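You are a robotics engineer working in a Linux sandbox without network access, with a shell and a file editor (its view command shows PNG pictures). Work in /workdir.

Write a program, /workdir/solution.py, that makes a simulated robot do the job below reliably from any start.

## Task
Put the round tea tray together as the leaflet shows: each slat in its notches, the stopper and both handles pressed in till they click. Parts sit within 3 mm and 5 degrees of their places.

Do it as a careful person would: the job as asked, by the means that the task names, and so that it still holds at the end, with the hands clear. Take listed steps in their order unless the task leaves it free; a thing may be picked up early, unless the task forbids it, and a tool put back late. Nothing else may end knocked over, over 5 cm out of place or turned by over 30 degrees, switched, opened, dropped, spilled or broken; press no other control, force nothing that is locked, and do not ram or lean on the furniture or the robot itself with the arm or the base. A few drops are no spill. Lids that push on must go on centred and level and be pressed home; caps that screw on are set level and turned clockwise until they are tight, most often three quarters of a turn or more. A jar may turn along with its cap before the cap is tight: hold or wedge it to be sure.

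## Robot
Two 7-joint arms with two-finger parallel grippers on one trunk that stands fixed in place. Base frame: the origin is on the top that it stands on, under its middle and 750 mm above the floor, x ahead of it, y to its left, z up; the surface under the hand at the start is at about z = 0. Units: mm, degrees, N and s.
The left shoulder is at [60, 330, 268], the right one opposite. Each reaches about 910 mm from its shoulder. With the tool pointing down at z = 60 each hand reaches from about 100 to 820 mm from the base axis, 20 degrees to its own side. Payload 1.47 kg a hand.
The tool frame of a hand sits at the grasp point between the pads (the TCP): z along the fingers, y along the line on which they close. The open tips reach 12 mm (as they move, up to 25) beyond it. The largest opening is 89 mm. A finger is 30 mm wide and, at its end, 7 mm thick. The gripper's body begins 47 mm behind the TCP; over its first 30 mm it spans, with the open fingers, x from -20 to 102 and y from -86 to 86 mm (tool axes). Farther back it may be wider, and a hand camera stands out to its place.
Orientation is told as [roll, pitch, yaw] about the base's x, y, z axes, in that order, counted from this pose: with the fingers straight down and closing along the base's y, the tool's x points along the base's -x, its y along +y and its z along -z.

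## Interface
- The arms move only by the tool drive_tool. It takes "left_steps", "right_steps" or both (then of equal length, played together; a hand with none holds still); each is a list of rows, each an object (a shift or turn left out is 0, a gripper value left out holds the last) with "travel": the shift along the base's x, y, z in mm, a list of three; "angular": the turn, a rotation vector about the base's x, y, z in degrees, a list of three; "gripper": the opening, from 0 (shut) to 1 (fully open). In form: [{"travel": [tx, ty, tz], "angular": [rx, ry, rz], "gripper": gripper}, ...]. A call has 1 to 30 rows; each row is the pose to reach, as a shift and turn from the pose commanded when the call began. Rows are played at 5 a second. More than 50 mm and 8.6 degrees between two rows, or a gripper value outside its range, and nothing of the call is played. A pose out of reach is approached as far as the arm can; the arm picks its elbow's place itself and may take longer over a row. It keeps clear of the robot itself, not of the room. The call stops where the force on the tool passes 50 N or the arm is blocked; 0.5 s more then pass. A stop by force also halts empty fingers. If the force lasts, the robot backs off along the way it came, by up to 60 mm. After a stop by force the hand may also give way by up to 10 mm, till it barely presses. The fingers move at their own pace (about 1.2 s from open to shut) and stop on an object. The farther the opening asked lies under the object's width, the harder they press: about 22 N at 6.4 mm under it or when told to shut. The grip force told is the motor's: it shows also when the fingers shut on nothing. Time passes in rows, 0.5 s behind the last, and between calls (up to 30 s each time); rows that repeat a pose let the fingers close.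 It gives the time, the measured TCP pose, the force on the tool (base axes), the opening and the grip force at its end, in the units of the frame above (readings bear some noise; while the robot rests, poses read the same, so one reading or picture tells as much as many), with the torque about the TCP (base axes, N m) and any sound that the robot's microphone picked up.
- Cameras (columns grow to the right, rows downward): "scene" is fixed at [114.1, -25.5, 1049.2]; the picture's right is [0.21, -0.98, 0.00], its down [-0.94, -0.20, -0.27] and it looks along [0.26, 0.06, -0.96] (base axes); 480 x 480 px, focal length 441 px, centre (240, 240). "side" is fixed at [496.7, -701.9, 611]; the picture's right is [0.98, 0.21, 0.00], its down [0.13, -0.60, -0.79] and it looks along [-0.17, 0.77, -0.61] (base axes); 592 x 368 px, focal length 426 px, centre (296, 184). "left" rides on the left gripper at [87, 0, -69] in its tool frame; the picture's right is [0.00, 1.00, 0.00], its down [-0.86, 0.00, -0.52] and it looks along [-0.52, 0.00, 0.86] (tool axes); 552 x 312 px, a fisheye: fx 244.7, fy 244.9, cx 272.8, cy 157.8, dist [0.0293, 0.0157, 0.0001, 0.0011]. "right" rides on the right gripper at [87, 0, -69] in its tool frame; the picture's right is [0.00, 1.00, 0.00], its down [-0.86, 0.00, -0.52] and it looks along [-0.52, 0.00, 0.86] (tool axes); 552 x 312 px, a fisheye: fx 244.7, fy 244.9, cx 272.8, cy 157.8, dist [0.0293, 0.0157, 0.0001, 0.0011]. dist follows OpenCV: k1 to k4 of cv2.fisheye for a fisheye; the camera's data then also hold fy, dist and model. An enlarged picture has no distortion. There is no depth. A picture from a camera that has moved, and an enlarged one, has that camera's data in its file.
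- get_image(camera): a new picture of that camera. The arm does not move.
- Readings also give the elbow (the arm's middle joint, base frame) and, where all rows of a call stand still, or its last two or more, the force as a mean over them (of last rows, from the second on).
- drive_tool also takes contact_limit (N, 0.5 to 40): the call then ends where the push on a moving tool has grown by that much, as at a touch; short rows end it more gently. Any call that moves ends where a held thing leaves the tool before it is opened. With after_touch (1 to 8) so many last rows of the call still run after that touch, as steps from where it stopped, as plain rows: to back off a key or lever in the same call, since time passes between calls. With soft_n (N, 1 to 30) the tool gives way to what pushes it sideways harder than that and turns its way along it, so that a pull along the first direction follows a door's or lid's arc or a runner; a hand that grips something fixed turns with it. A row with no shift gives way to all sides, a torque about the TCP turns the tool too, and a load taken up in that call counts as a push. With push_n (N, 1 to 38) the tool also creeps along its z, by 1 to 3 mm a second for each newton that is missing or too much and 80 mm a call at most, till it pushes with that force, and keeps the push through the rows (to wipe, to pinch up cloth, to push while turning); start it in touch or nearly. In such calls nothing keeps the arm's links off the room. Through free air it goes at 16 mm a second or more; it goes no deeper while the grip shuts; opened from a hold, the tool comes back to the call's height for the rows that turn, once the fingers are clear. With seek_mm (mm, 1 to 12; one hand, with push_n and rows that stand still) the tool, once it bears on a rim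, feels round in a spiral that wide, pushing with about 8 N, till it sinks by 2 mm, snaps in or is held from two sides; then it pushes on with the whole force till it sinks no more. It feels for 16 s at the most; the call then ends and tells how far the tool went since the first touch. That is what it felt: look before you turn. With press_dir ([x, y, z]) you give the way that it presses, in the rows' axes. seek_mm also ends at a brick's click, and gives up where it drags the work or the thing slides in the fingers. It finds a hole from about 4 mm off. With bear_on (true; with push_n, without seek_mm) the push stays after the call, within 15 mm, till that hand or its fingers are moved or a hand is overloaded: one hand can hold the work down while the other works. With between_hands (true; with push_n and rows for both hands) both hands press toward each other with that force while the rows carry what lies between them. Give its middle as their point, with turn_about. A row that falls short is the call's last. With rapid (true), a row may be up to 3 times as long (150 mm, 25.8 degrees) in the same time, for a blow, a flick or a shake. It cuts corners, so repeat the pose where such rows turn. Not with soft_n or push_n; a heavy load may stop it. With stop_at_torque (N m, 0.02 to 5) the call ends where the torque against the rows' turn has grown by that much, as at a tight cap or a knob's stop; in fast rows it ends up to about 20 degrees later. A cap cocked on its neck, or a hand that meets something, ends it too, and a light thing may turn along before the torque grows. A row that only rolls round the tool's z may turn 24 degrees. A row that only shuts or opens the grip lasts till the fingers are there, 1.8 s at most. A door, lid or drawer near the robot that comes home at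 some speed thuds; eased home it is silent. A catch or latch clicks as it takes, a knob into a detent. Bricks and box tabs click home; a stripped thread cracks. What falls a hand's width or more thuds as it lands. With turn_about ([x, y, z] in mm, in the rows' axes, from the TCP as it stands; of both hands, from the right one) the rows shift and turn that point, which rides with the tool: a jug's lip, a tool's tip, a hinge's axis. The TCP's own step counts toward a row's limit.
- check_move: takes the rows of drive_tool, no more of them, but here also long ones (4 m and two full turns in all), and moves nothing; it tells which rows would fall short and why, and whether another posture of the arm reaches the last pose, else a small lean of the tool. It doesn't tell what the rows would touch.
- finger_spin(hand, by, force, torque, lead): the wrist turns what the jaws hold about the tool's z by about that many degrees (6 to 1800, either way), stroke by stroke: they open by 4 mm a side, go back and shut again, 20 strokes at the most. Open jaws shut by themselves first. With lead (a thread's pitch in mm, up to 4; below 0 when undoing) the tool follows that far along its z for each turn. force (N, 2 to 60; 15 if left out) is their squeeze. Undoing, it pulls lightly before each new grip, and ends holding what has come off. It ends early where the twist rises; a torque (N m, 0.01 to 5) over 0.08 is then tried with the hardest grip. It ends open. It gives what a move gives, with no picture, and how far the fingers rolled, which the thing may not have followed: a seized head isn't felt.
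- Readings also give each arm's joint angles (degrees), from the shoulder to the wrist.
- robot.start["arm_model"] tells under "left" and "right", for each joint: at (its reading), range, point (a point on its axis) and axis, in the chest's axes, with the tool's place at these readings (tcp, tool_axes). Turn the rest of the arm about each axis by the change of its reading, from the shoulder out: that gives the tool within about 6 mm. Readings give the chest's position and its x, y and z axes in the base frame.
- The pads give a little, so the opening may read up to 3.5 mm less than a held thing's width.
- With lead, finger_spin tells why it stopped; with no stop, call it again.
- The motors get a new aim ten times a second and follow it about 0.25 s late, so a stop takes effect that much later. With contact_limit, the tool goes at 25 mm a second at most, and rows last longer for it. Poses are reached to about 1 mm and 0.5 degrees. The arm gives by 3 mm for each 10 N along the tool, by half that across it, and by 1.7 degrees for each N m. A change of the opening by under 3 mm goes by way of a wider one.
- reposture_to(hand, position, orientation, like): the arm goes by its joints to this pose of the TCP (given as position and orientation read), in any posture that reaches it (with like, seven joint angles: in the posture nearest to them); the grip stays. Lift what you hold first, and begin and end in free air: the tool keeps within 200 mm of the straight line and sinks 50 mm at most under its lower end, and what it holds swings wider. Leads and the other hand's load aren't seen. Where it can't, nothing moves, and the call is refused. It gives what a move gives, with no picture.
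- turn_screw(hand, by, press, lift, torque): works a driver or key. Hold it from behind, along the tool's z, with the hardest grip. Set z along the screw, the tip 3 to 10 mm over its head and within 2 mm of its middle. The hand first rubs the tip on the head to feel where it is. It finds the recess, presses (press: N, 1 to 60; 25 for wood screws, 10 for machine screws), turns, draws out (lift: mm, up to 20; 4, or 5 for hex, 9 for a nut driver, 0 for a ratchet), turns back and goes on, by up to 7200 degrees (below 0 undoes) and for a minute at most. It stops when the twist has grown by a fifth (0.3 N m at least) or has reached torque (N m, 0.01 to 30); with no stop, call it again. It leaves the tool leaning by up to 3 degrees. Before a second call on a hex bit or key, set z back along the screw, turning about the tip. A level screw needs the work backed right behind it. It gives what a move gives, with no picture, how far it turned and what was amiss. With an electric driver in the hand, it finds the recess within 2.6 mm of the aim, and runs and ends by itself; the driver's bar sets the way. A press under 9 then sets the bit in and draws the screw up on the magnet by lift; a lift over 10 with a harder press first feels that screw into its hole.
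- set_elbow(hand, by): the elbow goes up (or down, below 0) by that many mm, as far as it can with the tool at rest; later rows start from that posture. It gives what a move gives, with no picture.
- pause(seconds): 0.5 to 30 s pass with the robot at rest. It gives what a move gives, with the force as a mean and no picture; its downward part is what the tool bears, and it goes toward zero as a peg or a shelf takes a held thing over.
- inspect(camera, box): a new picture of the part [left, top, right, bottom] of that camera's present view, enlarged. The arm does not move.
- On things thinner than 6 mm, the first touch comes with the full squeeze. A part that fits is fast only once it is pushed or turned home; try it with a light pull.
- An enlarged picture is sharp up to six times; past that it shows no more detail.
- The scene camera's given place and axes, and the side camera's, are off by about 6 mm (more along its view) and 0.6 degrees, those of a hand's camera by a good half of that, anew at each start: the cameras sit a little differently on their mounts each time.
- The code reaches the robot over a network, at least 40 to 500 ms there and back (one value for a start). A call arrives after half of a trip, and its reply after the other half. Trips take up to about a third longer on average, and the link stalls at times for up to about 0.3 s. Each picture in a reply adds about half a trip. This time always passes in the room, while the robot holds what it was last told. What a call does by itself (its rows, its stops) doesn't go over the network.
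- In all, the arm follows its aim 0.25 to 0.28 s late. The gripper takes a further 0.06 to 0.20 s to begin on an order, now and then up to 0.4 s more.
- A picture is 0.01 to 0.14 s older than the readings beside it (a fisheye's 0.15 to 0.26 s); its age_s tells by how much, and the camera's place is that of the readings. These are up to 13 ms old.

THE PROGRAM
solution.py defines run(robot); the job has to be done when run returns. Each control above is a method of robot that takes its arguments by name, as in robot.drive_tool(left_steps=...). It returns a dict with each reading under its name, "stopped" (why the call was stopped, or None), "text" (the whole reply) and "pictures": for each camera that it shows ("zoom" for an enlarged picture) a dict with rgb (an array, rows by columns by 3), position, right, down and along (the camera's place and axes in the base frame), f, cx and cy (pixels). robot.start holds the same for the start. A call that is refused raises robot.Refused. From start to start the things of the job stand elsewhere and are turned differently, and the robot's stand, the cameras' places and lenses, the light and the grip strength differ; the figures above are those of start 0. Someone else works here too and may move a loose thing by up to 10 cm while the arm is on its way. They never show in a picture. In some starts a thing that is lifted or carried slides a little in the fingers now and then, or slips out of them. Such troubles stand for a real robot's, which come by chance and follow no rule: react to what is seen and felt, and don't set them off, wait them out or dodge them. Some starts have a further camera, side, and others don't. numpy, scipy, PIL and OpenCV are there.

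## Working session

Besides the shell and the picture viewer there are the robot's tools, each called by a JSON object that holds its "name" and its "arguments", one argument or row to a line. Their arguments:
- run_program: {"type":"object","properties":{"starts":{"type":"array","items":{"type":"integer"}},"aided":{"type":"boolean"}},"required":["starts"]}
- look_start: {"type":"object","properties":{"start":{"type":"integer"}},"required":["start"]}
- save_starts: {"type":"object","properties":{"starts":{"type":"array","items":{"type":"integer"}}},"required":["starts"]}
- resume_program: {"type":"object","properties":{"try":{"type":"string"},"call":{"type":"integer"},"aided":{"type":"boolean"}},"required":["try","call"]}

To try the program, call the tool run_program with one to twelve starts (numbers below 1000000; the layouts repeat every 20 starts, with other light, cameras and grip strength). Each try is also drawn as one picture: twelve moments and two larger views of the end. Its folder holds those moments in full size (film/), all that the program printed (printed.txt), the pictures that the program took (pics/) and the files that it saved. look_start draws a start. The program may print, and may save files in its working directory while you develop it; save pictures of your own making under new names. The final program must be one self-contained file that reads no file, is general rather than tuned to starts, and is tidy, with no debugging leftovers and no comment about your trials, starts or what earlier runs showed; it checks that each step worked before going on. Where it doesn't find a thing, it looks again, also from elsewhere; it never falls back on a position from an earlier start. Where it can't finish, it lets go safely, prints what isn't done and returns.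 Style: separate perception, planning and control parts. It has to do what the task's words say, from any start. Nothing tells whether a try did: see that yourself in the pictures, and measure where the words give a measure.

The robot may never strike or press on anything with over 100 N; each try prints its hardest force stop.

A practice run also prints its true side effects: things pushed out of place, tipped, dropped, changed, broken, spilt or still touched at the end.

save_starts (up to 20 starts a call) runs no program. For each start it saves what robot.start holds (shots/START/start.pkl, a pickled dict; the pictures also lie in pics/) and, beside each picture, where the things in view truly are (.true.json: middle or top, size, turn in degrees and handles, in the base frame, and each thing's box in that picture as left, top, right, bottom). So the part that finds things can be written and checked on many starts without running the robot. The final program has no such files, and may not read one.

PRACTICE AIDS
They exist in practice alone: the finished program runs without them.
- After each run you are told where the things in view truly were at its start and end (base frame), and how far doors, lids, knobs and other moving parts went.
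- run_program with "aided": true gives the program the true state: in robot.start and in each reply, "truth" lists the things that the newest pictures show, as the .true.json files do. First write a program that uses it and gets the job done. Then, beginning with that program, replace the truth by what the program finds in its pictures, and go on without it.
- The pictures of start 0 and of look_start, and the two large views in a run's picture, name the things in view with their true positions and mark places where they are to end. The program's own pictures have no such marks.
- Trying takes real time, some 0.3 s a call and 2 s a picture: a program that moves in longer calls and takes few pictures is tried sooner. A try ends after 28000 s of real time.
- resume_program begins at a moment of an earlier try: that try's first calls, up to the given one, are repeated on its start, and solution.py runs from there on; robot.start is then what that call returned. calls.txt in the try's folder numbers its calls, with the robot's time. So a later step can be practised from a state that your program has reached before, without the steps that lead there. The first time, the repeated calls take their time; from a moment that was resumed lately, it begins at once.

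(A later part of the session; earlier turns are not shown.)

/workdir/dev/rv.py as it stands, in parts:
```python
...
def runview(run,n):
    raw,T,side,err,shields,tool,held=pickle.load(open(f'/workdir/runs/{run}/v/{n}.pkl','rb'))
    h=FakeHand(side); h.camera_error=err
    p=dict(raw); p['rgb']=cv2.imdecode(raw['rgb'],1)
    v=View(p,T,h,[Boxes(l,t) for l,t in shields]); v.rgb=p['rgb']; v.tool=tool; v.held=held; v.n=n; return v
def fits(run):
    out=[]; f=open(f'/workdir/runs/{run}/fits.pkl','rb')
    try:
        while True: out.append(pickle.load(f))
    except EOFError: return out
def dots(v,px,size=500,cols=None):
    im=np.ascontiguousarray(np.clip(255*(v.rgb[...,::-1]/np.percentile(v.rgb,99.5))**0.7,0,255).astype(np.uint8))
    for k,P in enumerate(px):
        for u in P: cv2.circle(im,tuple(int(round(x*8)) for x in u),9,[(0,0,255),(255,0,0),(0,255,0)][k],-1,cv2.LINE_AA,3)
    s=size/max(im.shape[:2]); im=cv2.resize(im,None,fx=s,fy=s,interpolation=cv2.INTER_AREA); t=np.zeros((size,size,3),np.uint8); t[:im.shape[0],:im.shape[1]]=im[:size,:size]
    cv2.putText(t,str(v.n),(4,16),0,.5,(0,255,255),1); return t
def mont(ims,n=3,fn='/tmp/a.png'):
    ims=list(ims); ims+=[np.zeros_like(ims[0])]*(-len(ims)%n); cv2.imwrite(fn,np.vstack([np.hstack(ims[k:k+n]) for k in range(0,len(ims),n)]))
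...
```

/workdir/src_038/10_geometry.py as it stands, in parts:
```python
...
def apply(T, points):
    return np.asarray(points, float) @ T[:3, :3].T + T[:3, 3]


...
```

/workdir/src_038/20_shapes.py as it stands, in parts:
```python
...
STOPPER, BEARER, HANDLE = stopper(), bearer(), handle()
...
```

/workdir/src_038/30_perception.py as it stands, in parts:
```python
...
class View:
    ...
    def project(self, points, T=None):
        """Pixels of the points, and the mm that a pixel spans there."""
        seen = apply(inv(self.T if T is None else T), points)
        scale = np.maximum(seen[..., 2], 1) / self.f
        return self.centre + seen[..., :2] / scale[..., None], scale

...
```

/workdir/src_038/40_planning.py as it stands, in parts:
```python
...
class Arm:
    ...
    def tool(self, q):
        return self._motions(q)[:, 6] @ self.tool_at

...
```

View /workdir/runs/038_start816/film.png

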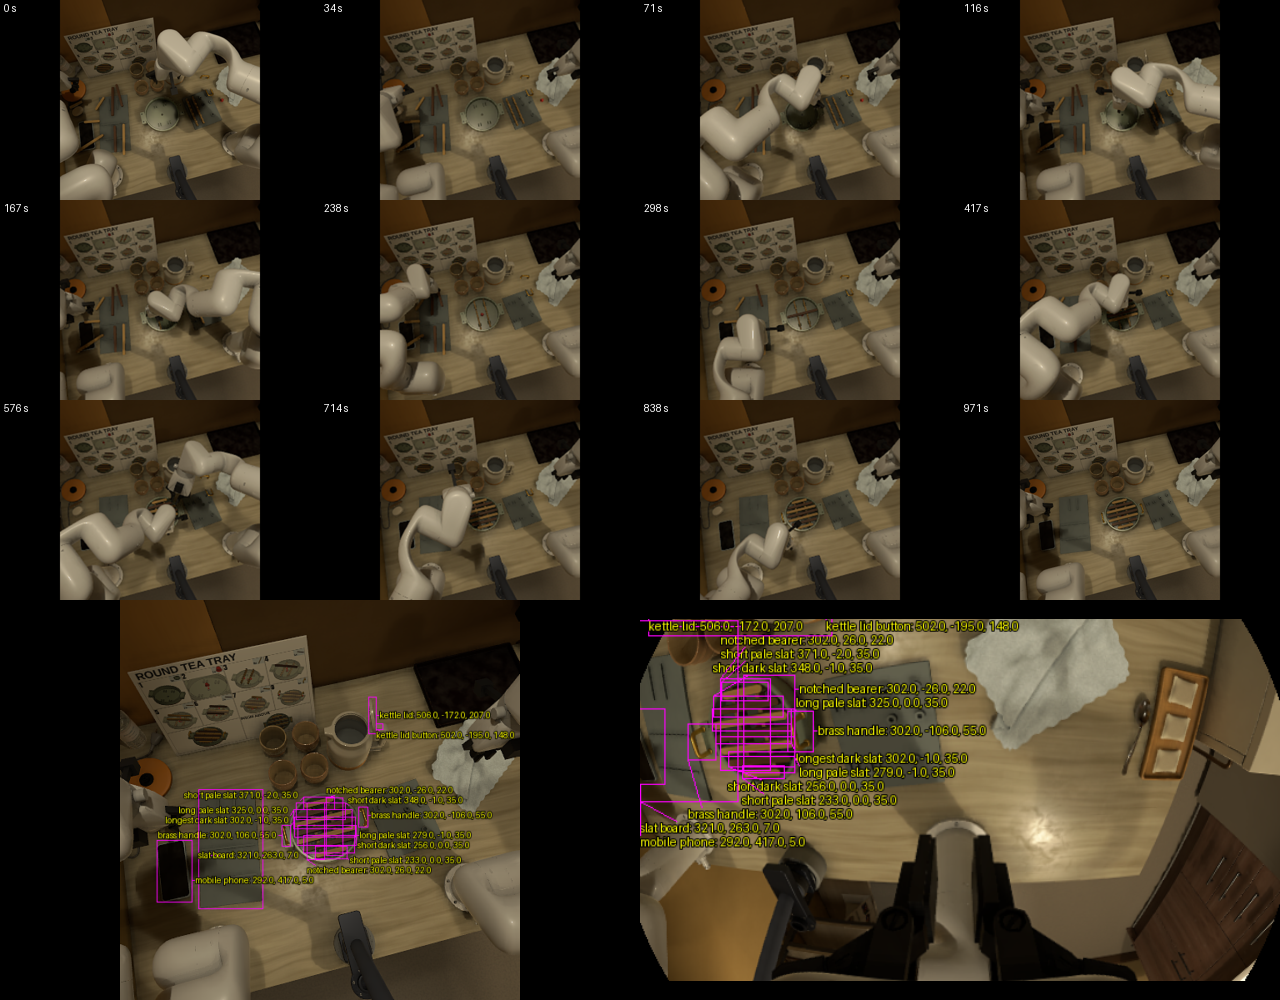

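```bash
cd /workdir; grep -a -B1 -E "dev (1[6-9]|2[0-9])" runs/038_*/log.txt | cut -c1-230 | grep -a -v "^--"; grep -a -B2 -A3 REFUSED runs/038_start812/log.txt | cut -c1-330; cd dev; cat > t14.py <<'E'
from rv import *
ims=[]
for run,ns in(('038_start807',(423,425,428)),('038_start816',(500,501))):
    f=[x for x in fits(run) if x[0]=='measure_held' and x[1]==list(ns)][0]
    own=runview(run,ns[0]); exp=own.tool@own.held[1]
    for n in ns:
        v=runview(run,n); ims.append(dots(v,[v.project(apply(f[3],HANDLE.outline)),v.project(apply(exp,HANDLE.outline))] ,420))
mont(ims)
E
grep -n "def " ../src/30_perception.py | head -60; python t14.py
```

```text
runs/038_start801/log.txt-  #93 t=160 repos r   -> [302.2, 0.3, 103.7] F [0.1, -0.3, -0.3] o 13.6 g 20.4  
runs/038_start801/log.txt:      Q r [ 32 -20   9 161  88  37  57] [ 54   0   0 140   0  40  -6] dev 18 [ 36   0  18 140   0  40  -6] took 3.3 cpu 0.0 other [  0 -45   0 136   0  89   0]
runs/038_start809/log.txt-  #55 t=67 repos l   -> [280.8, -54.4, 198.1] F [-0.3, 0.0, 0.0] o 88.9 g 0.0  
runs/038_start809/log.txt:      Q l [-10   9  42  96 -29  27 -82] [  58   -2    0  124    5   60 -112] dev 19 [  39   -2   19  124    6   60 -113] took 2.1 cpu 0.0 other [  0 -45   0 136   0  89   0]
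runs/038_start811/log.txt-  #126 t=206 repos l   -> [303.2, -0.3, 102.9] F [0.5, -0.3, 0.5] o 13.6 g 27.7  
runs/038_start811/log.txt:      Q l [ 32 -20  10 160  86  37  60] [ 54   0   0 140   0  40  -6] dev 19 [ 35   0  18 140   0  40  -6] took 3.3 cpu 0.0 other [  0 -45   0 136   0  89   0]
runs/038_start816/log.txt-  #167 t=271 repos r   -> [301.7, 0.5, 92.3] F [0.3, -0.6, 0.0] o 12.8 g 28.3  
runs/038_start816/log.txt:      Q r [ 23 -13  19 142  33  58  56] [ 54   2   0 140   0  38 -37] dev 26 [ 28   2  26 140  -1  38 -36] took 2.7 cpu 0.0 other [  0 -45   0 136   0  89   0]
runs/038_start816/log.txt-  #168 t=276 repos r   -> [302.0, -0.6, 92.7] F [0.0, 0.8, 0.2] o 12.8 g 27.5  
runs/038_start816/log.txt:      Q r [ 28   2  26 140  -1  38 -36] [ 54   1   0 140   0  38 143] dev 23 [ 31   1  23 140  -1  38 144] took 4.8 cpu 0.2 other [  0 -45   0 136   0  89   0]
runs/038_start816/log.txt-  #236 t=393 repos l   -> [480.4, 203.9, 143.3] F [0.8, -0.3, -1.0] o 16.8 g 0.0  
runs/038_start816/log.txt:      Q l [ 66  -3 -12 129  -1  54   1] [ 17   1   0 131   0  48   0] dev 28 [ 45   1 -28 131   1  48  -1] took 2.4 cpu 0.3 other [  0 -45   0 136   0  89   0]
runs/038_start817/log.txt-  #55 t=58 repos l   -> [280.4, -54.3, 198.6] F [0.2, -0.8, -1.1] o 88.8 g 0.0  
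runs/038_start817/log.txt:      Q l [ -9   9  42  96 -28  27 -82] [  58   -2    0  124    5   60 -112] dev 21 [  37   -2   21  124    6   60 -113] took 2.1 cpu 0.0 other [  0 -45   0 136   0  89   0]
== secure [real 196 cpu 15]
== line_up right stopper[ 0.  0. 15.] [real 196 cpu 15]
   REFUSED reposture_to reposture_to was refused: it found no way there; nothing moved right [137. -45. 170.] [ 46. -27.  16. 152.  27.  65.  22.] [0.1, -44.7, -0.1, 135.7, -0.1, 89.2, -0.1] [39.7, -38.7, 34.7, 167.8, 5.3, 71.0, 147.4]
   REFUSED reposture_to reposture_to was refused: it found no way there; nothing moved right [137. -79. 120.] [ 44. -20.  20. 153.  19.  63.  33.] [0.1, -44.7, -0.1, 135.7, -0.1, 89.2, -0.1] [39.7, -38.7, 34.7, 167.8, 5.3, 71.0, 147.4]
  #79 t=115 repos r   -> [159.5, -191.1, 209.3] F [-0.1, -0.3, -0.1] o 14.1 g 27.7  
      Q r [ 40 -39  35 168   5  71 147] [ 39 -44  29 153   1  90 142] dev 0  took 2.1 cpu 0.2 other [  0 -45   0 136   0  89   0]
  #80 t=116 repos r   -> [152.1, -211.0, 320.0] F [0.3, -0.3, 0.6] o 14.1 g 28.4  
8:    def __init__(self, picture, T, hand, shields):
15:    def T(self):
18:    def project(self, points, T=None):
24:    def rays(self, pixels):
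27:    def sample(self, pixels, image=None):
32:    def open_mask(self):
45:    def shows(self, points, pixels):
55:    def __init__(self, views, height, cell=2.0):
65:    def place(self, cells, height):
69:    def cells(self, points):
72:    def fuse(self, measure):
83:def clutter_map(views):
85:    def detail(log, _):
94:def grey_things(views):
113:def tall_points(views, floor=48.0):
115:    def texture(view):
146:def solid_points(points, least=120):
167:    def cloud(self):
170:    def on_table(self):
174:    def box(self, margin=0.0):
182:def common_move(steps, pixels, normals):
196:def find_steps(view, pixels, normals, weights, reach, together):
223:def fit_edges(edges, T, views, weights, reaches, freedom, axes=None, calibrate=False):
270:def tub_lines():
283:def tub_edges(T, view, camera, covers=()):
300:def measure_tub(T, views, covers=(), rough=False, turn=10.0, calibrate=False):
307:def spot_tub(views):
309:    def green(log, seen):
328:def silhouette(T, view, camera, shape, covers=()):
357:def fit_part(shape, T, views, reaches, rise=20.0, freedom=None, axes=None, covers=()):
368:def colour_agrees(fit, views, slack=0.0):
381:def best_views(views, point, count):
392:def best_fit(shape, guesses, views, reaches, keep=3, solids=(), **options):
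394:    def attempt(T, rounds):
403:def measure_part(rough, views, covers, shapes, solids=()):
424:def measure_held(shape, guess, tool, width, views):
434:def check_held(shape, guess, tool, view):
439:def measure_fitted(shape, T, views, covers):
445:def likely_poses(shape, plan, mark, level):
469:def overlap(fit, other):
475:def share_out(fits, wanted):
486:def spot_parts(views, wanted, sought, solids=(), level=16.0):
491:    def narrow(shape, log, seen):Traceback (most recent call last):
  File "/workdir/dev/t14.py", line 7, in <module>
    v=runview(run,n); ims.append(dots(v,[v.project(apply(f[3],HANDLE.outline)),v.project(apply(exp,HANDLE.outline))] ,420))
                                 ~~~~^^^^^^^^^^^^^^^^^^^^^^^^^^^^^^^^^^^^^^^^^^^^^^^^^^^^^^^^^^^^^^^^^^^^^^^^^^^^^^^^^^^^^
  File "/workdir/dev/rv.py", line 15, in dots
    for u in P: cv2.circle(im,tuple(int(round(x*8)) for x in u),9,[(0,0,255),(255,0,0),(0,255,0)][k],-1,cv2.LINE_AA,3)
                              ~~~~~^^^^^^^^^^^^^^^^^^^^^^^^^^^^
  File "/workdir/dev/rv.py", line 15, in <genexpr>
    for u in P: cv2.circle(im,tuple(int(round(x*8)) for x in u),9,[(0,0,255),(255,0,0),(0,255,0)][k],-1,cv2.LINE_AA,3)
                                        ~~~~~^^^^^
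TypeError: type numpy.ndarray doesn't define __round__ method
```

View /tmp/a.png

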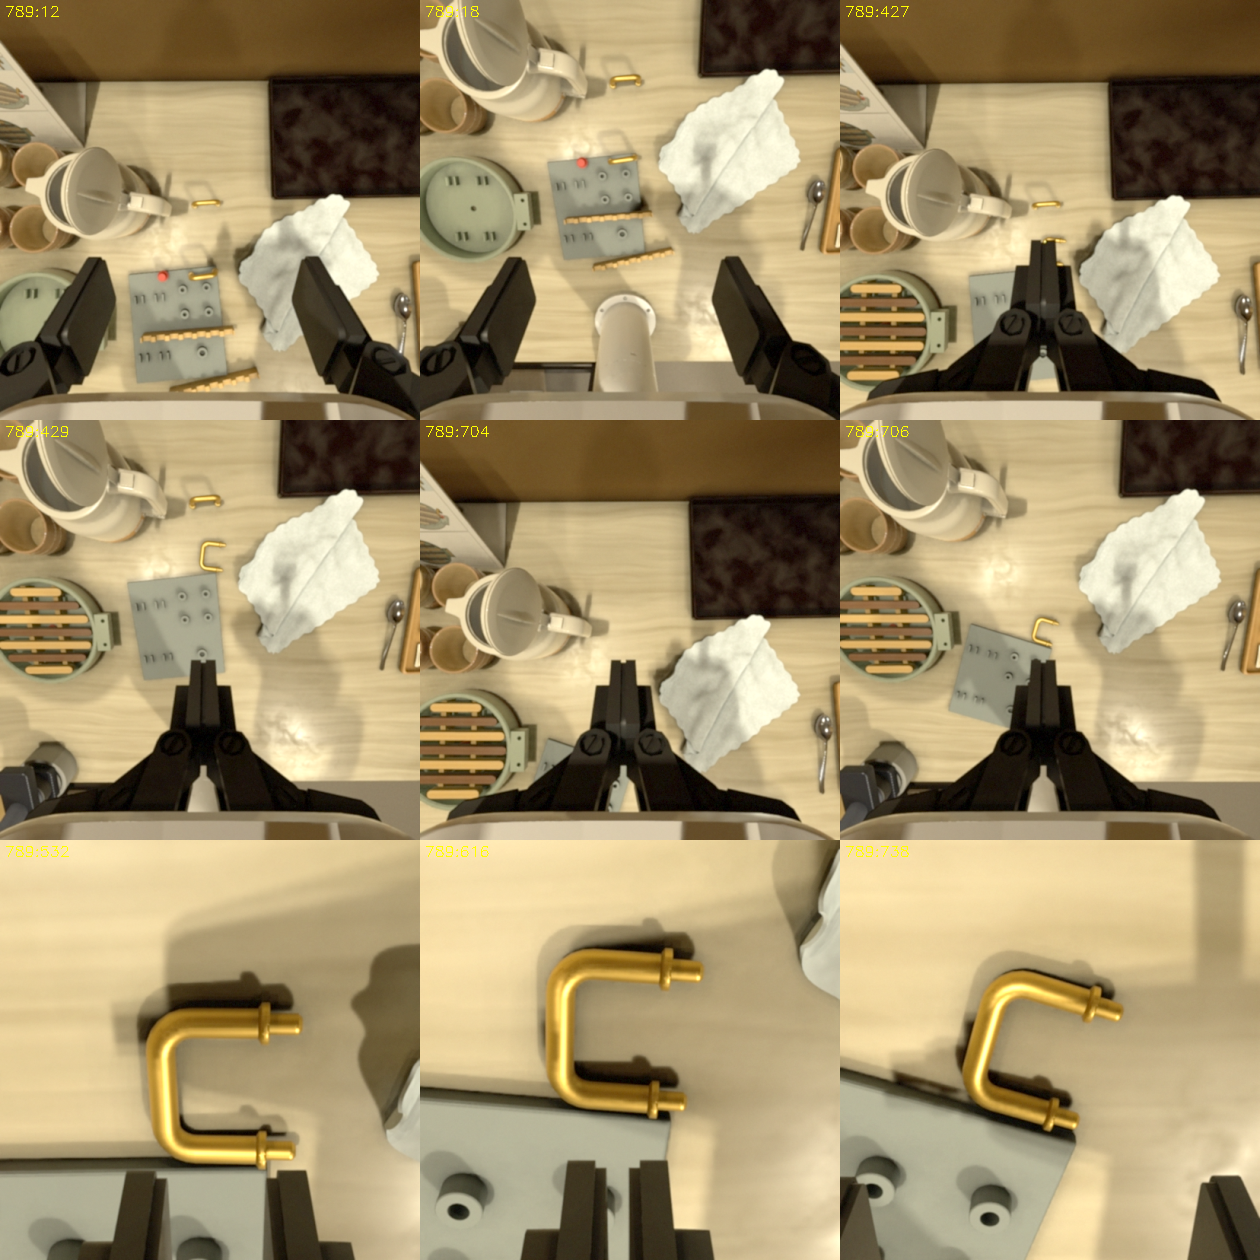

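```bash
cd /workdir; cat src/30_perception.py
```

```text
# ======================================================================
# Perception: pictures, tall things, the tub and the parts
# ======================================================================

class View:
    """An enlarged picture of a hand camera, with the grippers that may cover things in it."""

    def __init__(self, picture, T, hand, shields):
        self.mounted, self.hand, self.shields = T, hand, shields
        self.f, self.centre = picture["f"], np.array([picture["cx"], picture["cy"]]) - 0.5
        self.log = np.log(cv2.GaussianBlur(picture["rgb"].astype(np.float32), (0, 0), 0.7) + 6)
        self.size = np.array(self.log.shape[1::-1])

    @property
    def T(self):
        return nudged(self.mounted, self.hand.camera_error)

    def project(self, points, T=None):
        """Pixels of the points, and the mm that a pixel spans there."""
        seen = apply(inv(self.T if T is None else T), points)
        scale = np.maximum(seen[..., 2], 1) / self.f
        return self.centre + seen[..., :2] / scale[..., None], scale

    def rays(self, pixels):
        return np.concatenate([(pixels - self.centre) / self.f, np.ones_like(pixels[..., :1])], -1) @ self.T[:3, :3].T

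    def sample(self, pixels, image=None):
        pixels = pixels.astype(np.float32)
        return cv2.remap(self.log if image is None else image, pixels[..., 0], pixels[..., 1], cv2.INTER_LINEAR,
                         borderMode=cv2.BORDER_REPLICATE)

    def open_mask(self):
        """The pixels that no gripper covers."""
        mask = np.ones(self.size[::-1], np.uint8)
        for shield in self.shields:
            for corners in shield.corners():
                cut = np.linspace(corners[:, None], corners[None], 9).reshape(-1, 3)
                pixels, scale = self.project(cut)
                pixels = pixels[scale * self.f > 20]
                if len(pixels) > 2:
                    cv2.fillConvexPoly(mask, cv2.convexHull(pixels.astype(np.int32)), 0)
        mask[[0, -1]] = mask[:, [0, -1]] = 0
        return cv2.erode(mask, np.ones((15, 15), np.uint8))

    def shows(self, points, pixels):
        shown = ((pixels > 4) & (pixels < self.size - 5)).all(1)
        for shield in self.shields:
            shown &= ~shield.hides(points, self.T[:3, 3], 0.3)
        return shown


class Plan:
    """A level grid over the table, on which pictures are laid."""

    def __init__(self, views, height, cell=2.0):
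        feet = np.array([view.T[:2, 3] for view in views])
        self.corner, self.cell = np.maximum(feet.min(0) - 380, (60, -700)), cell
        counts = (np.minimum(feet.max(0) + 300, (720, 700)) - self.corner) / cell
        self.points = self.place(np.moveaxis(np.indices(counts.astype(int)), 0, -1), height)
        self.layers = []
        for view in views:
            pixels = view.project(self.points)[0]
            self.layers.append((view.sample(pixels), view.sample(pixels, view.open_mask()) > 0))

    def place(self, cells, height):
        cells = np.asarray(cells, float)
        return np.concatenate([self.corner + self.cell * cells, np.full_like(cells[..., :1], height)], -1)

    def cells(self, points):
        return (points[..., :2] - self.corner) / self.cell

    def fuse(self, measure):
        """Mean of a measure over the pictures, where the better lit ones count more."""
        total, weight = 0.0, 1e-6
        for log, seen in self.layers:
            if seen.any():
                light = log @ LIGHT
                share = seen * np.exp(2 * cv2.blur(light - np.median(light[seen]), (9, 9)))
                total, weight = total + share * measure(log, seen), weight + share
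        return (total / weight).astype(np.float32)


def clutter_map(views):
    """A function that tells how much detail the table shows at some points; bare table has least."""
    def detail(log, _):
        return np.abs(cv2.GaussianBlur(log, (0, 0), 0.8) - cv2.GaussianBlur(log, (0, 0), 3)).max(2)

    plan = Plan(views, 0, cell=2.5)
    amount = plan.fuse(detail)
    amount = cv2.blur(np.where(amount > 0, amount, amount.max() / 4), (17, 17))
    return lambda points: ndimage.map_coordinates(amount, plan.cells(points).T, order=0, cval=1).mean()


def grey_things(views):
    """Points over what is greyer than the wooden table: the low boards, and the cloth, which is lighter and higher.
    Glare looks grey too, but not from all sides."""
    plan, warmths, lights = Plan(views, 8), [], []
    for log, seen in plan.layers:
        for values, weights in ((warmths, tint(1, 1)), (lights, LIGHT)):
            value = cv2.blur(log @ weights, (3, 3))
            values.append(np.where(seen, value - np.median(value[seen]), -9))
    lightest = np.max(lights, 0)
    warmth = np.where(np.array(lights) > lightest - 0.5, warmths, -9).max(0)
    grey = ndimage.binary_opening((warmth < -0.15) & (lightest > -9), iterations=2)
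    labels, heights = ndimage.label(ndimage.binary_closing(grey, iterations=2))[0], np.zeros(grey.shape)
    for label in np.flatnonzero(np.bincount(labels.ravel()) > 400)[1:]:
        region = labels == label
        table = np.percentile(lightest[ndimage.binary_dilation(region, iterations=20) & ~region], 65)
        heights[region] = CLOTH_HEIGHT if np.median(lightest[region]) > table + 0.14 else BOARD_HEIGHT
    return np.column_stack([plan.points[heights > 0, :2], heights[heights > 0]])


def tall_points(views, floor=48.0):
    """Points on things taller than the parts, by a plane sweep through nearby pictures."""
    def texture(view):
        small = cv2.resize(view.log, None, fx=0.5, fy=0.5, interpolation=cv2.INTER_AREA)
        detail = small - cv2.GaussianBlur(small, (0, 0), 2.5)
        return np.dstack([detail @ LIGHT, view.open_mask()[::2, ::2]])

    main, eye = views[0], views[0].T[:3, 3]
    (own, seen), others = np.moveaxis(texture(main), 2, 0), [(view, texture(view)) for view in views[1:]]
    rays = main.rays(2 * np.moveaxis(np.indices(own.shape)[::-1], 0, -1) + 0.5)
    heights = eye[2] - 1 / np.linspace(1 / (eye[2] + 150), 1 / (eye[2] - 310), 90)
    frame = np.array([(0, 0), (0, 99), (99, 99), (99, 0)])
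    energy, costs = cv2.blur(own * own, (7, 7)), []
    for height in heights:
        corners = rays[frame[:, 1], frame[:, 0]]
        corners = eye + corners * (height - eye[2]) / corners[:, 2:]
        worst = 0
        for view, image in others:
            warp = cv2.getPerspectiveTransform(np.float32(view.project(corners)[0] - 0.5) / 2, np.float32(frame))
            theirs, covered = np.moveaxis(cv2.warpPerspective(image, warp, own.shape[::-1]), 2, 0)
            cost = cv2.blur((own - theirs) ** 2, (7, 7)) / (energy + cv2.blur(theirs * theirs, (7, 7)) + 1e-4)
            worst = np.maximum(worst, np.where(covered > 0.99, cost, -1 if height < floor and height > -10 else 1))
        costs.append(worst)
    costs = np.array(costs, np.float32)
    best, least = costs.argmin(0), costs.min(0)
    rival = np.where(np.abs(np.arange(len(heights))[:, None, None] - best) > 3, costs, 1).min(0)
    low = costs[heights < floor - 12].min(0)
    sure = (seen > 0) & (energy > 3e-4) & (least < 0.2) & (least < 0.7 * rival) & (least < 0.5 * low)
    sure &= (heights[best] > floor) & (best < len(heights) - 1)
    points = eye + rays[sure] * ((heights[best[sure]] - eye[2]) / rays[sure][:, 2])[:, None]
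    return points[cKDTree(points).query_ball_point(points, 12, return_length=True) >= 25] if sure.any() else points


def solid_points(points, least=120):
    """The points without the small specks among them."""
    if not len(points):
        return points
    cells = ((points[:, :2] - points[:, :2].min(0)) // 8).astype(int)
    filled = np.zeros(cells.max(0) + 1, bool)
    filled[tuple(cells.T)] = True
    labels = ndimage.label(filled, np.ones((3, 3)))[0][tuple(cells.T)]
    return points[np.bincount(labels)[labels] >= least]


@dataclass(eq=False)
class Fit:
    T: np.ndarray
    shape: Shape = None
    support: float = 0.0        # share of the model's edges that the pictures bear out
    length: float = 0.0         # mm of edge seen in a picture, on average
    mount: np.ndarray = None
    measured: bool = False      # from close by

    @property
    def cloud(self):
        return apply(self.T, self.shape.skin)

    def on_table(self):
        """The pose, raised if it reaches below the table."""
        return shifted(self.T, max(-self.cloud[:, 2].min(), 0) * Z)

    def box(self, margin=0.0):
        size = self.shape.size / 2 + margin
        return Boxes(np.column_stack([-size, size]), self.T)


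OUTLINE_MOVES = np.float32(list(itertools.product(*[np.linspace(-0.85, 0.85, 13)] * 2, *[np.linspace(-0.4, 0.4, 5)] * 2)))


def common_move(steps, pixels, normals):
    """Index along each normal under the shift, swell and turn of the whole outline that meets most edges."""
    count = steps.shape[1] // 2
    spokes = pixels - pixels.mean(0)
    spokes /= np.linalg.norm(spokes, axis=1).max()
    effects = np.column_stack([normals, (spokes * normals).sum(1), (spokes[:, ::-1] * (1, -1) * normals).sum(1)])
    some = slice(None, None, len(steps) // 110 + 1)
    table = np.pad(np.minimum(steps[some], 0.2), ((0, 0), (2 * count,) * 2)).astype(np.float32)
    index = np.float32(count * effects[some]) @ OUTLINE_MOVES.T
    index += np.float32(3 * count + 0.5 + table.shape[1] * np.arange(len(table)))[:, None]
    gain = table.take(index.astype(np.int32)).mean(0) * (1 - 0.08 * (OUTLINE_MOVES ** 2).sum(1))
    return count * (1 + effects @ OUTLINE_MOVES[gain.argmax()])


def find_steps(view, pixels, normals, weights, reach, together):
    """Offset in pixels and strength of the best edge along each normal.

    With LIGHT any step in brightness counts, else a fall of the tint outward."""
    stride = max(reach / 10, 0.7)
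    count, width = int(np.ceil(reach / stride)), 2 if weights is LIGHT else 3
    offsets = stride * np.arange(-count - width - 1, count + width + 2)
    lines = pixels[:, None] + offsets[:, None] * normals[:, None]
    aside = 1.5 * normals[:, None, ::-1] * (1, -1)
    profile = sum(view.sample(lines + k * aside) for k in (-1, 0, 1)) @ weights / 3
    if weights is not LIGHT:
        behind = np.median(profile[:, -count // 2 - width:], axis=1, keepdims=True)
        profile = 0.3 * np.tanh(np.maximum(profile - behind, -0.05) / 0.3)
    steps = ndimage.correlate1d(profile, np.r_[np.ones(width), 0, -np.ones(width)] / width)[:, width:-width]
    steps = np.abs(steps) if weights is LIGHT else steps
    inner, index = steps[:, 1:-1], np.arange(2 * count + 1)
    if together:
        near = np.exp(-((index - common_move(inner, pixels, normals)[:, None]) / 2) ** 2)
    else:
        near = 1 - 0.4 * (index / count - 1) ** 2
    peaks = (inner >= steps[:, :-2]) & (inner >= steps[:, 2:])
    best, rows = (inner * peaks * near).argmax(1), np.arange(len(steps))
    before, peak, after = (steps[rows, best + k] for k in range(3))
    between = np.clip((before - after) / np.minimum(2 * (before - 2 * peak + after), -1e-6), -0.5, 0.5)
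    return stride * (best - count + between), np.maximum(peak, 0) * peaks[rows, best]


def fit_edges(edges, T, views, weights, reaches, freedom, axes=None, calibrate=False):
    """Moves a model from pose T until its edges lie on those in the pictures.

    edges(T, view, camera) gives the edge points, their pixels, outward normals and spacing.
    reaches are the search distances of the rounds, and freedom is how far the model may shift
    and turn along axes. With calibrate, the error of the camera's mount is fitted as well."""
    axes = np.eye(3) if axes is None else axes
    mount = (4, 4, 4, 0.5, 0.5, 0.5)
    spread = np.r_[freedom, 0.3, np.full(3 * len(views), 0.3), mount if calibrate else []]
    state, fit = np.zeros(len(spread)), Fit(T)
    contrast = 0.08 if weights is LIGHT else 0.12
    for reach in reaches:
        blocks = []
        for index, view in enumerate(views):
            jitter = slice(7 + 3 * index, 10 + 3 * index)
            camera = shifted(nudged(view.T, state[-6:]) if calibrate else view.T, state[jitter])
            points, pixels, normals, spacing = edges(T, view, camera)
            if len(points) < 8:
                continue
            scale = view.project(points, camera)[1]
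            offsets, strength = find_steps(view, pixels, normals, weights, max(reach / scale.mean(), 2.5), reach > 6)
            slope = -((pixels - view.centre) * normals).sum(1) / view.f
            across = np.column_stack([normals, slope]) @ camera[:3, :3].T
            J = np.zeros((len(points), len(state)))
            J[:, :6] = np.hstack([across @ axes, np.radians(np.cross(points - T[:3, 3], across)) @ axes])
            J[:, 6], J[:, jitter] = scale * (weights is not LIGHT), -across
            if calibrate:
                lever = np.radians(np.cross(points - camera[:3, 3], across))
                J[:, -6:] = -np.hstack([across @ camera[:3, :3], lever @ camera[:3, :3]])
            blocks.append((J, offsets * scale - J[:, 6] * state[6], np.minimum(strength / contrast, 1),
                           np.maximum(0.8 * scale, 0.3), np.broadcast_to(spacing, len(points))))
        if not blocks:
            return Fit(T)
        J, miss, trust, blur, spacing = map(np.concatenate, zip(*blocks))
        step = np.zeros(len(state))
        for loose in (0.8, 0.4, 0.2, 0.12):
            width = np.maximum(loose * reach, blur)
            weight = trust ** 2 * spacing / spacing.mean() / (1 + ((miss - J @ step) / width) ** 2) ** 2 / (3 * blur ** 2)
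            step = np.linalg.solve((J.T * weight) @ J + np.diag(spread ** -2), J.T @ (weight * miss) - state / spread ** 2)
        state += step
        T = pose(T[:3, 3] + axes @ step[:3], rot(axes @ step[3:6]) @ T[:3, :3])
        borne = trust * np.exp(-0.5 * ((miss - J @ step) / blur) ** 2)
        fit = Fit(T, None, np.average(borne, weights=spacing), spacing.sum() / len(views), mount=state[-6:])
    return fit


@lru_cache(maxsize=1)
def tub_lines():
    """The tub's sharp edges as points with their directions."""
    ear = TUB_HEIGHT - 0.35
    circles = [(88.1, TUB_HEIGHT - 0.15, 70, (0, 0)), (86.1, TUB_FLOOR, 70, (0, 0)), (5.0, TUB_FLOOR - 1.5, 16, (0, 0))]
    circles += [(3.4, ear, 14, (a * HOLE_X, b * HOLE_Y)) for a in (1, -1) for b in (1, -1)]
    lines = [(ring(*circle), np.cross(Z, ring(1, 0, circle[2]))) for circle in circles]
    sides = ((-30, 115.1), (30, 115.1), 24), ((31.9, 96), (31.9, 113), 12), ((-31.9, 96), (-31.9, 113), 12)
    for s, (a, b, count) in itertools.product((1, -1), sides):
        a, b = np.r_[s * np.array(a), ear], np.r_[s * np.array(b), ear]
        lines.append((np.linspace(a, b, count), np.tile(unit(b - a), (count, 1))))
    return tuple(map(np.vstack, zip(*lines)))


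def tub_edges(T, view, camera, covers=()):
    points, along = tub_lines()
    eye = apply(inv(T), camera[:3, 3])
    at_rim = points + (eye - points) * ((TUB_HEIGHT - points[:, 2]) / (eye[2] - points[:, 2]))[:, None]
    sunk = points[:, 2] <= TUB_FLOOR
    rim = ~sunk & (np.hypot(points[:, 0], points[:, 1]) < 90)
    shown = ~(sunk & (np.hypot(at_rim[:, 0], at_rim[:, 1]) > 85.5))
    shown &= ~(rim & (((eye - points) * unit(points * (1, 1, 0))).sum(1) > -17))
    points, along = apply(T, points), along @ T[:3, :3].T
    pixels = view.project(points, camera)[0]
    shown &= view.shows(points, pixels)
    for cover in covers:
        shown &= ~cover.hides(points, camera[:3, 3], 1.5)
    normals = unit(view.project(points + 0.1 * along, camera)[0] - pixels)[:, ::-1] * (1, -1)
    return points[shown], pixels[shown], normals[shown], 3.0


def measure_tub(T, views, covers=(), rough=False, turn=10.0, calibrate=False):
    """The tub's pose from a guess at it, which may be rough, and off by about turn degrees."""
    reaches = ((14, 10, 7, 4, 3) if rough else ()) + (2.5, 2, 1.5, 1, 1)
    freedom = (20, 20, 0.2, 0.03, 0.03, turn)
    return fit_edges(partial(tub_edges, covers=covers), T, views, LIGHT, reaches, freedom, calibrate=calibrate)


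def spot_tub(views):
    """The tub's rough pose, from its green rim and ears, or None."""
    def green(log, seen):
        lit = seen & (log @ LIGHT > np.median((log @ LIGHT)[seen]) - 0.3)
        red, yellow = (v - np.median(v[lit]) for v in (log @ tint(red=1), log @ tint(yellow=1)))
        return (red < -0.06) & (yellow > -0.13)

    plan = Plan(views, TUB_HEIGHT - 4)
    mask = plan.fuse(green)
    x, y = np.indices((121, 121)) * plan.cell - 60 * plan.cell
    radius = np.hypot(x, y)
    rim, around = (radius > 84) & (radius < TUB_RADIUS), (radius > 97) & (radius < 112)
    match = cv2.filter2D(mask, -1, np.float32(rim / rim.sum() - around / around.sum()), borderType=cv2.BORDER_CONSTANT)
    if match.max() < 0.33:
        return None
    centre = plan.place(np.unravel_index(match.argmax(), match.shape), 0)
    ear = np.array([(x, s * y, 0) for x in range(-30, 31, 4) for y in (100, 104, 108, 112) for s in (1, -1)])
    options = [pose(centre, rot(angle * Z)) for angle in range(-90, 90)]
    return max(options, key=lambda T: ndimage.map_coordinates(mask, plan.cells(apply(T, ear)).T, order=1).sum())


def silhouette(T, view, camera, shape, covers=()):
    """Points along the outline of a part, as a camera sees it."""
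    corners = apply(T, shape.corners)
    flat, scale = view.project(corners, camera)
    flat = np.clip(flat, -3000, 3000).astype(np.float32)
    firsts = np.cumsum([0] + [len(piece) for piece in shape.pieces])
    hulls = [a + cv2.convexHull(flat[a:b], returnPoints=False)[:, 0] for a, b in zip(firsts, firsts[1:])]
    a, b = np.concatenate(hulls), np.concatenate([np.roll(hull, -1) for hull in hulls])
    lengths = np.linalg.norm(flat[b] - flat[a], axis=1) * (scale[a] + scale[b]) / 2
    ends = np.cumsum(lengths)
    spacing = max(2 * scale.mean(), shape.size.max() / 120, 0.6)
    along = np.arange(spacing / 2, ends[-1], spacing)
    edge = np.searchsorted(ends, along)
    a, b = a[edge], b[edge]
    points = corners[b] + ((ends[edge] - along) / lengths[edge])[:, None] * (corners[a] - corners[b])
    pixels = view.project(points, camera)[0]
    normals = unit(flat[b] - flat[a])[:, ::-1] * (1, -1)
    shown = view.shows(points, pixels)
    if len(hulls) > 1:
        body = np.zeros(view.size[::-1], np.uint8)
        for hull in hulls:
            cv2.fillConvexPoly(body, np.rint(flat[hull] * 8).astype(np.int32), 255, shift=3)
        shown &= view.sample((pixels + 2.2 * normals)[None], body)[0] < 100
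    for cover in covers:
        shown[shown] = ~cover.hides(points[shown], camera[:3, 3], 0.3)
    at_end = np.abs((points[shown] - T[:3, 3]) @ T[:3, 0]) > max(shape.size[0] / 2 - 9, 30)
    return points[shown], pixels[shown], normals[shown], spacing * (1 + 4 * at_end)


def fit_part(shape, T, views, reaches, rise=20.0, freedom=None, axes=None, covers=()):
    """Fits a part's outline. Unless a freedom is given, it may slide over the table, move up or down
    by about rise, and turn as far as its form lets that be seen."""
    if freedom is None:
        freedom = (20, 20, rise, *{"slat": (1.5, 10, 15), "bearer": (8, 8, 10)}.get(shape.kind, (20, 20, 20)))
        axes = rot(heading(T[:, 0]) * Z)
    fit = fit_edges(partial(silhouette, shape=shape, covers=covers), T, views, shape.tint, reaches, freedom, axes)
    fit.shape = shape
    return fit


def colour_agrees(fit, views, slack=0.0):
    """Whether a fitted part has the colour of its kind: red, dark wood, or yellowish."""
    points, shades = apply(fit.T, fit.shape.outline), []
    for view in views:
        pixels = view.project(points)[0]
        pixels = pixels[view.shows(points, pixels)]
        if len(pixels) > 5:
            colour = np.median(view.sample(pixels[None])[0], 0) - np.median(view.log[::8, ::8], (0, 1)) / 2
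            shades += [colour @ tint(1, -0.6)] * len(pixels)
    low, high = fit.shape.shade
    return bool(shades) and low - slack < np.median(shades) < high + slack


def best_views(views, point, count):
    """The pictures that show a point best, from different sides."""
    chosen = []
    around = point + np.vstack([ring(50, 0, 6), ring(12, 0, 6)])
    shown = {view: view.shows(around, view.project(around)[0]).mean() for view in views}
    for view in sorted(views, key=lambda view: np.linalg.norm(view.T[:3, 3] - point) / (shown[view] + 1e-3)):
        if shown[view] > 0.4 and all(np.linalg.norm(view.T[:3, 3] - other.T[:3, 3]) > 45 for other in chosen):
            chosen.append(view)
    return chosen[:count]


def best_fit(shape, guesses, views, reaches, keep=3, solids=(), **options):
    """The best fit from several guesses, of which the poor ones are dropped early. It must not reach into solids."""
    def attempt(T, rounds):
        fit = fit_part(shape, T, views, rounds, **options)
        fit.support *= all(np.mean(solid.distance(apply(fit.T, shape.outline)) < -1.5) < 0.1 for solid in solids)
        return fit

    early = sorted((attempt(T, reaches[:2]) for T in guesses), key=lambda fit: -fit.support)
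    return max((attempt(fit.T, reaches[2:]) for fit in early[:keep]), key=lambda fit: fit.support)


def measure_part(rough, views, covers, shapes, solids=()):
    """A loose part's pose from close pictures, or None. Each way in which it may lie is tried, and for a long part
    each long one among the shapes, laid from either end and slid lengthwise. The first shape has the doubt."""
    fits = []
    for shape in filter(rough.shape.resembles, dict.fromkeys(shapes)):
        excess = (shape.size[0] - rough.shape.size[0]) / 2
        guesses = [rough.T] * (shape is rough.shape)
        for x in 4 * np.unique(np.rint(np.array([excess, -excess, 0, 16, -16]) * shape.long / 4)):
            guesses += shape.lying_at(apply(rough.T, x * X), heading(rough.T[:, 0]))
        keep = 5 if shape is rough.shape else 2
        fit = best_fit(shape, guesses, views, (9, 5, 3, 2, 2, 2), keep, solids, rise=8, covers=covers)
        if fit.support > 0.45 and colour_agrees(fit, views, 0.07 * (fit.support > 0.65)):
            fits.append(fit)
    fit = max(fits, key=lambda fit: fit.support + 0.05 * (fit.shape is rough.shape is shapes[0]), default=None)
    if fit:
        fit.measured, fit.T = True, fit.on_table()
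        if fit.shape is STOPPER:
            fit.T = pose(fit.T[:3, 3], frame_from(x=Z + 0.2 * X, z=fit.T[:3, 2]))
    return fit


def measure_held(shape, guess, tool, width, views):
    """The pose of a part that may have slid between the pads of a tool, mainly in their own plane."""
    rock, centre = 6 if width > 40 else 1.2, pose(tip_reach(width) * Z)
    slides = [pose((x, 0, z), rot(turn * Y)) for x, z, turn in
              ((0, 0, 0), (9, 0, 0), (-9, 0, 0), (0, 6, 0), (0, 0, 12), (0, 0, -12))]
    guesses = [tool @ centre @ slide @ inv(tool @ centre) @ guess for slide in slides]
    freedom = (6, 0.4, 4, 0.4 if shape.long else rock, 8, rock)
    return best_fit(shape, guesses, views, (7, 5, 3, 2, 1.5, 1, 1), freedom=freedom, axes=tool[:3, :3])


def check_held(shape, guess, tool, view):
    """The pose of a part in a tool from the tool's own camera, which cannot tell its depth or its pitch."""
    return fit_part(shape, guess, [view], (4, 3, 2, 1.5, 1), freedom=(3, 0.4, 0.02, 0.1, 0.02, 1), axes=tool[:3, :3])


def measure_fitted(shape, T, views, covers):
    """The pose of a part at or near its place T."""
    freedom = (20, 20, 8, 0.02 if shape.long else 10, 10, 15)
    return best_fit(shape, [T, shifted(T, 5 * Z)], views, (4, 3, 2, 1.5, 1.5), freedom=freedom, axes=T[:3, :3], covers=covers)


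def likely_poses(shape, plan, mark, level):
    """Yields guesses at a part's pose for each peak of the match between its top view and a map of its tint."""
    size = int(shape.size.max() / 2 / plan.cell) + 7
    poses = [spin(turn * Z) for turn in range(0, 180, 4)] if shape.long else shape.lying_at((0, 0, 0), 0)
    around = np.moveaxis(np.indices((2 * size + 1,) * 2), 0, -1) * plan.cell - size * plan.cell
    matches = []
    for T in poses:
        body = np.ones(around.shape[:2], np.uint8)
        body[tuple(np.rint(apply(T, shape.skin[::3])[:, :2] / plan.cell).astype(int).T + size)] = 0
        off = cv2.distanceTransform(body, cv2.DIST_L2, 3) * plan.cell
        body, halo = off < 1, (off > 5) & (off < 11)
        kernel = np.float32(body / body.sum() - 0.6 * halo / halo.sum())
        matches.append(cv2.filter2D(mark, -1, kernel, borderType=cv2.BORDER_CONSTANT))
    matches = np.array(matches)
    match = matches.max(0)
    while match.max() > 0.1:
        peak = np.unravel_index(match.argmax(), match.shape)
        position, order = plan.place(peak, level), np.argsort(-matches[:, peak[0], peak[1]])
        best = shifted(poses[order[0]], position)
        yield shape.lying_at(position, heading(best[:, 0])) if shape.long else [shifted(poses[k], position) for k in order[:8]]
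        local = np.abs(apply(inv(best), plan.points)[..., :2])
        match[(local < (shape.size[0] / 2, 12)).all(2) if shape.long else np.linalg.norm(plan.points - position, axis=2) < 20] = 0


def overlap(fit, other):
    """Share of one part that lies where the other does, seen from above."""
    distances = cKDTree(apply(other.T, other.shape.outline)[:, :2]).query(apply(fit.T, fit.shape.outline)[:, :2])[0]
    return np.mean(distances < 4)


def share_out(fits, wanted):
    """Picks among rival fits, at most one to a place, those that best make up the wanted shapes."""
    places = []
    for fit in sorted(fits, key=lambda fit: -fit.support):
        place = next((place for place in places if max(overlap(fit, place[0]), overlap(place[0], fit)) > 0.4), None)
        place.append(fit) if place else places.append([fit])
    table = [[next((fit for fit in place if fit.shape is shape), None) for shape in wanted] for place in places]
    worth = np.reshape([fit.support if fit else 0 for row in table for fit in row], (len(places), len(wanted)))
    return [table[row][column] for row, column in zip(*linear_sum_assignment(-worth)) if table[row][column]]


def spot_parts(views, wanted, sought, solids=(), level=16.0):
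    """Rough fits of the wanted parts at about some level; sought tells for points whether a part may lie there."""
    plan = Plan(views, level + 1, cell=2.5)
    disc = cv2.getStructuringElement(cv2.MORPH_ELLIPSE, (17, 17))

    def narrow(shape, log, seen):
        value = cv2.GaussianBlur(log @ shape.tint, (0, 0), 0.6)
        ground = cv2.dilate(cv2.erode(np.where(seen, value, 9), disc), disc)
        return np.tanh(np.maximum(value - ground - 0.04, 0) / (0.6 if shape is STOPPER else 0.2))

    free, found = sought(plan.points), []
    for group in ([BEARER, *SLATS[:3]], [SLATS[3]], [STOPPER], [HANDLE]):
        fits = []
        for shape in filter(wanted.count, group):
            mark = plan.fuse(partial(narrow, shape)) * free
            for count, guesses in enumerate(itertools.islice(likely_poses(shape, plan, mark, level), 14)):
                near, sure = best_views(views, guesses[0][:3, 3], 3), [fit for fit in fits if fit.support > 0.6]
                if count > 1 and len(group) == 1 and len(share_out(sure, [shape] * 2)) >= wanted.count(shape):
                    break
                if colour_agrees(Fit(guesses[0], shape), near) or not shape.long:
                    fit = best_fit(shape, guesses, near, (12, 7, 4, 3, 2.5), 2, solids, rise=2.5)
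                    if fit.support > 0.4 and -20 < fit.T[2, 3] - level < 29 and colour_agrees(fit, near):
                        fits.append(fit)
        for fit in share_out([fit for fit in fits if all(overlap(fit, other) < 0.4 for other in found)],
                             [shape for shape in wanted if shape in group]):
            found.append(fit)
            free &= cKDTree(fit.cloud[:, :2]).query(plan.points[..., :2], distance_upper_bound=9)[0] > 9
    return found
```

```bash
cd /workdir/dev; sed -i 's/v.project(apply(f\[3\],HANDLE.outline))/v.project(apply(f[3],HANDLE.outline))[0]/; s/v.project(apply(exp,HANDLE.outline))/v.project(apply(exp,HANDLE.outline))[0]/; s#^mont(ims)#mont(ims,fn="/tmp/b.png")#' t14.py; python t14.py
```

```text
(no output)
```

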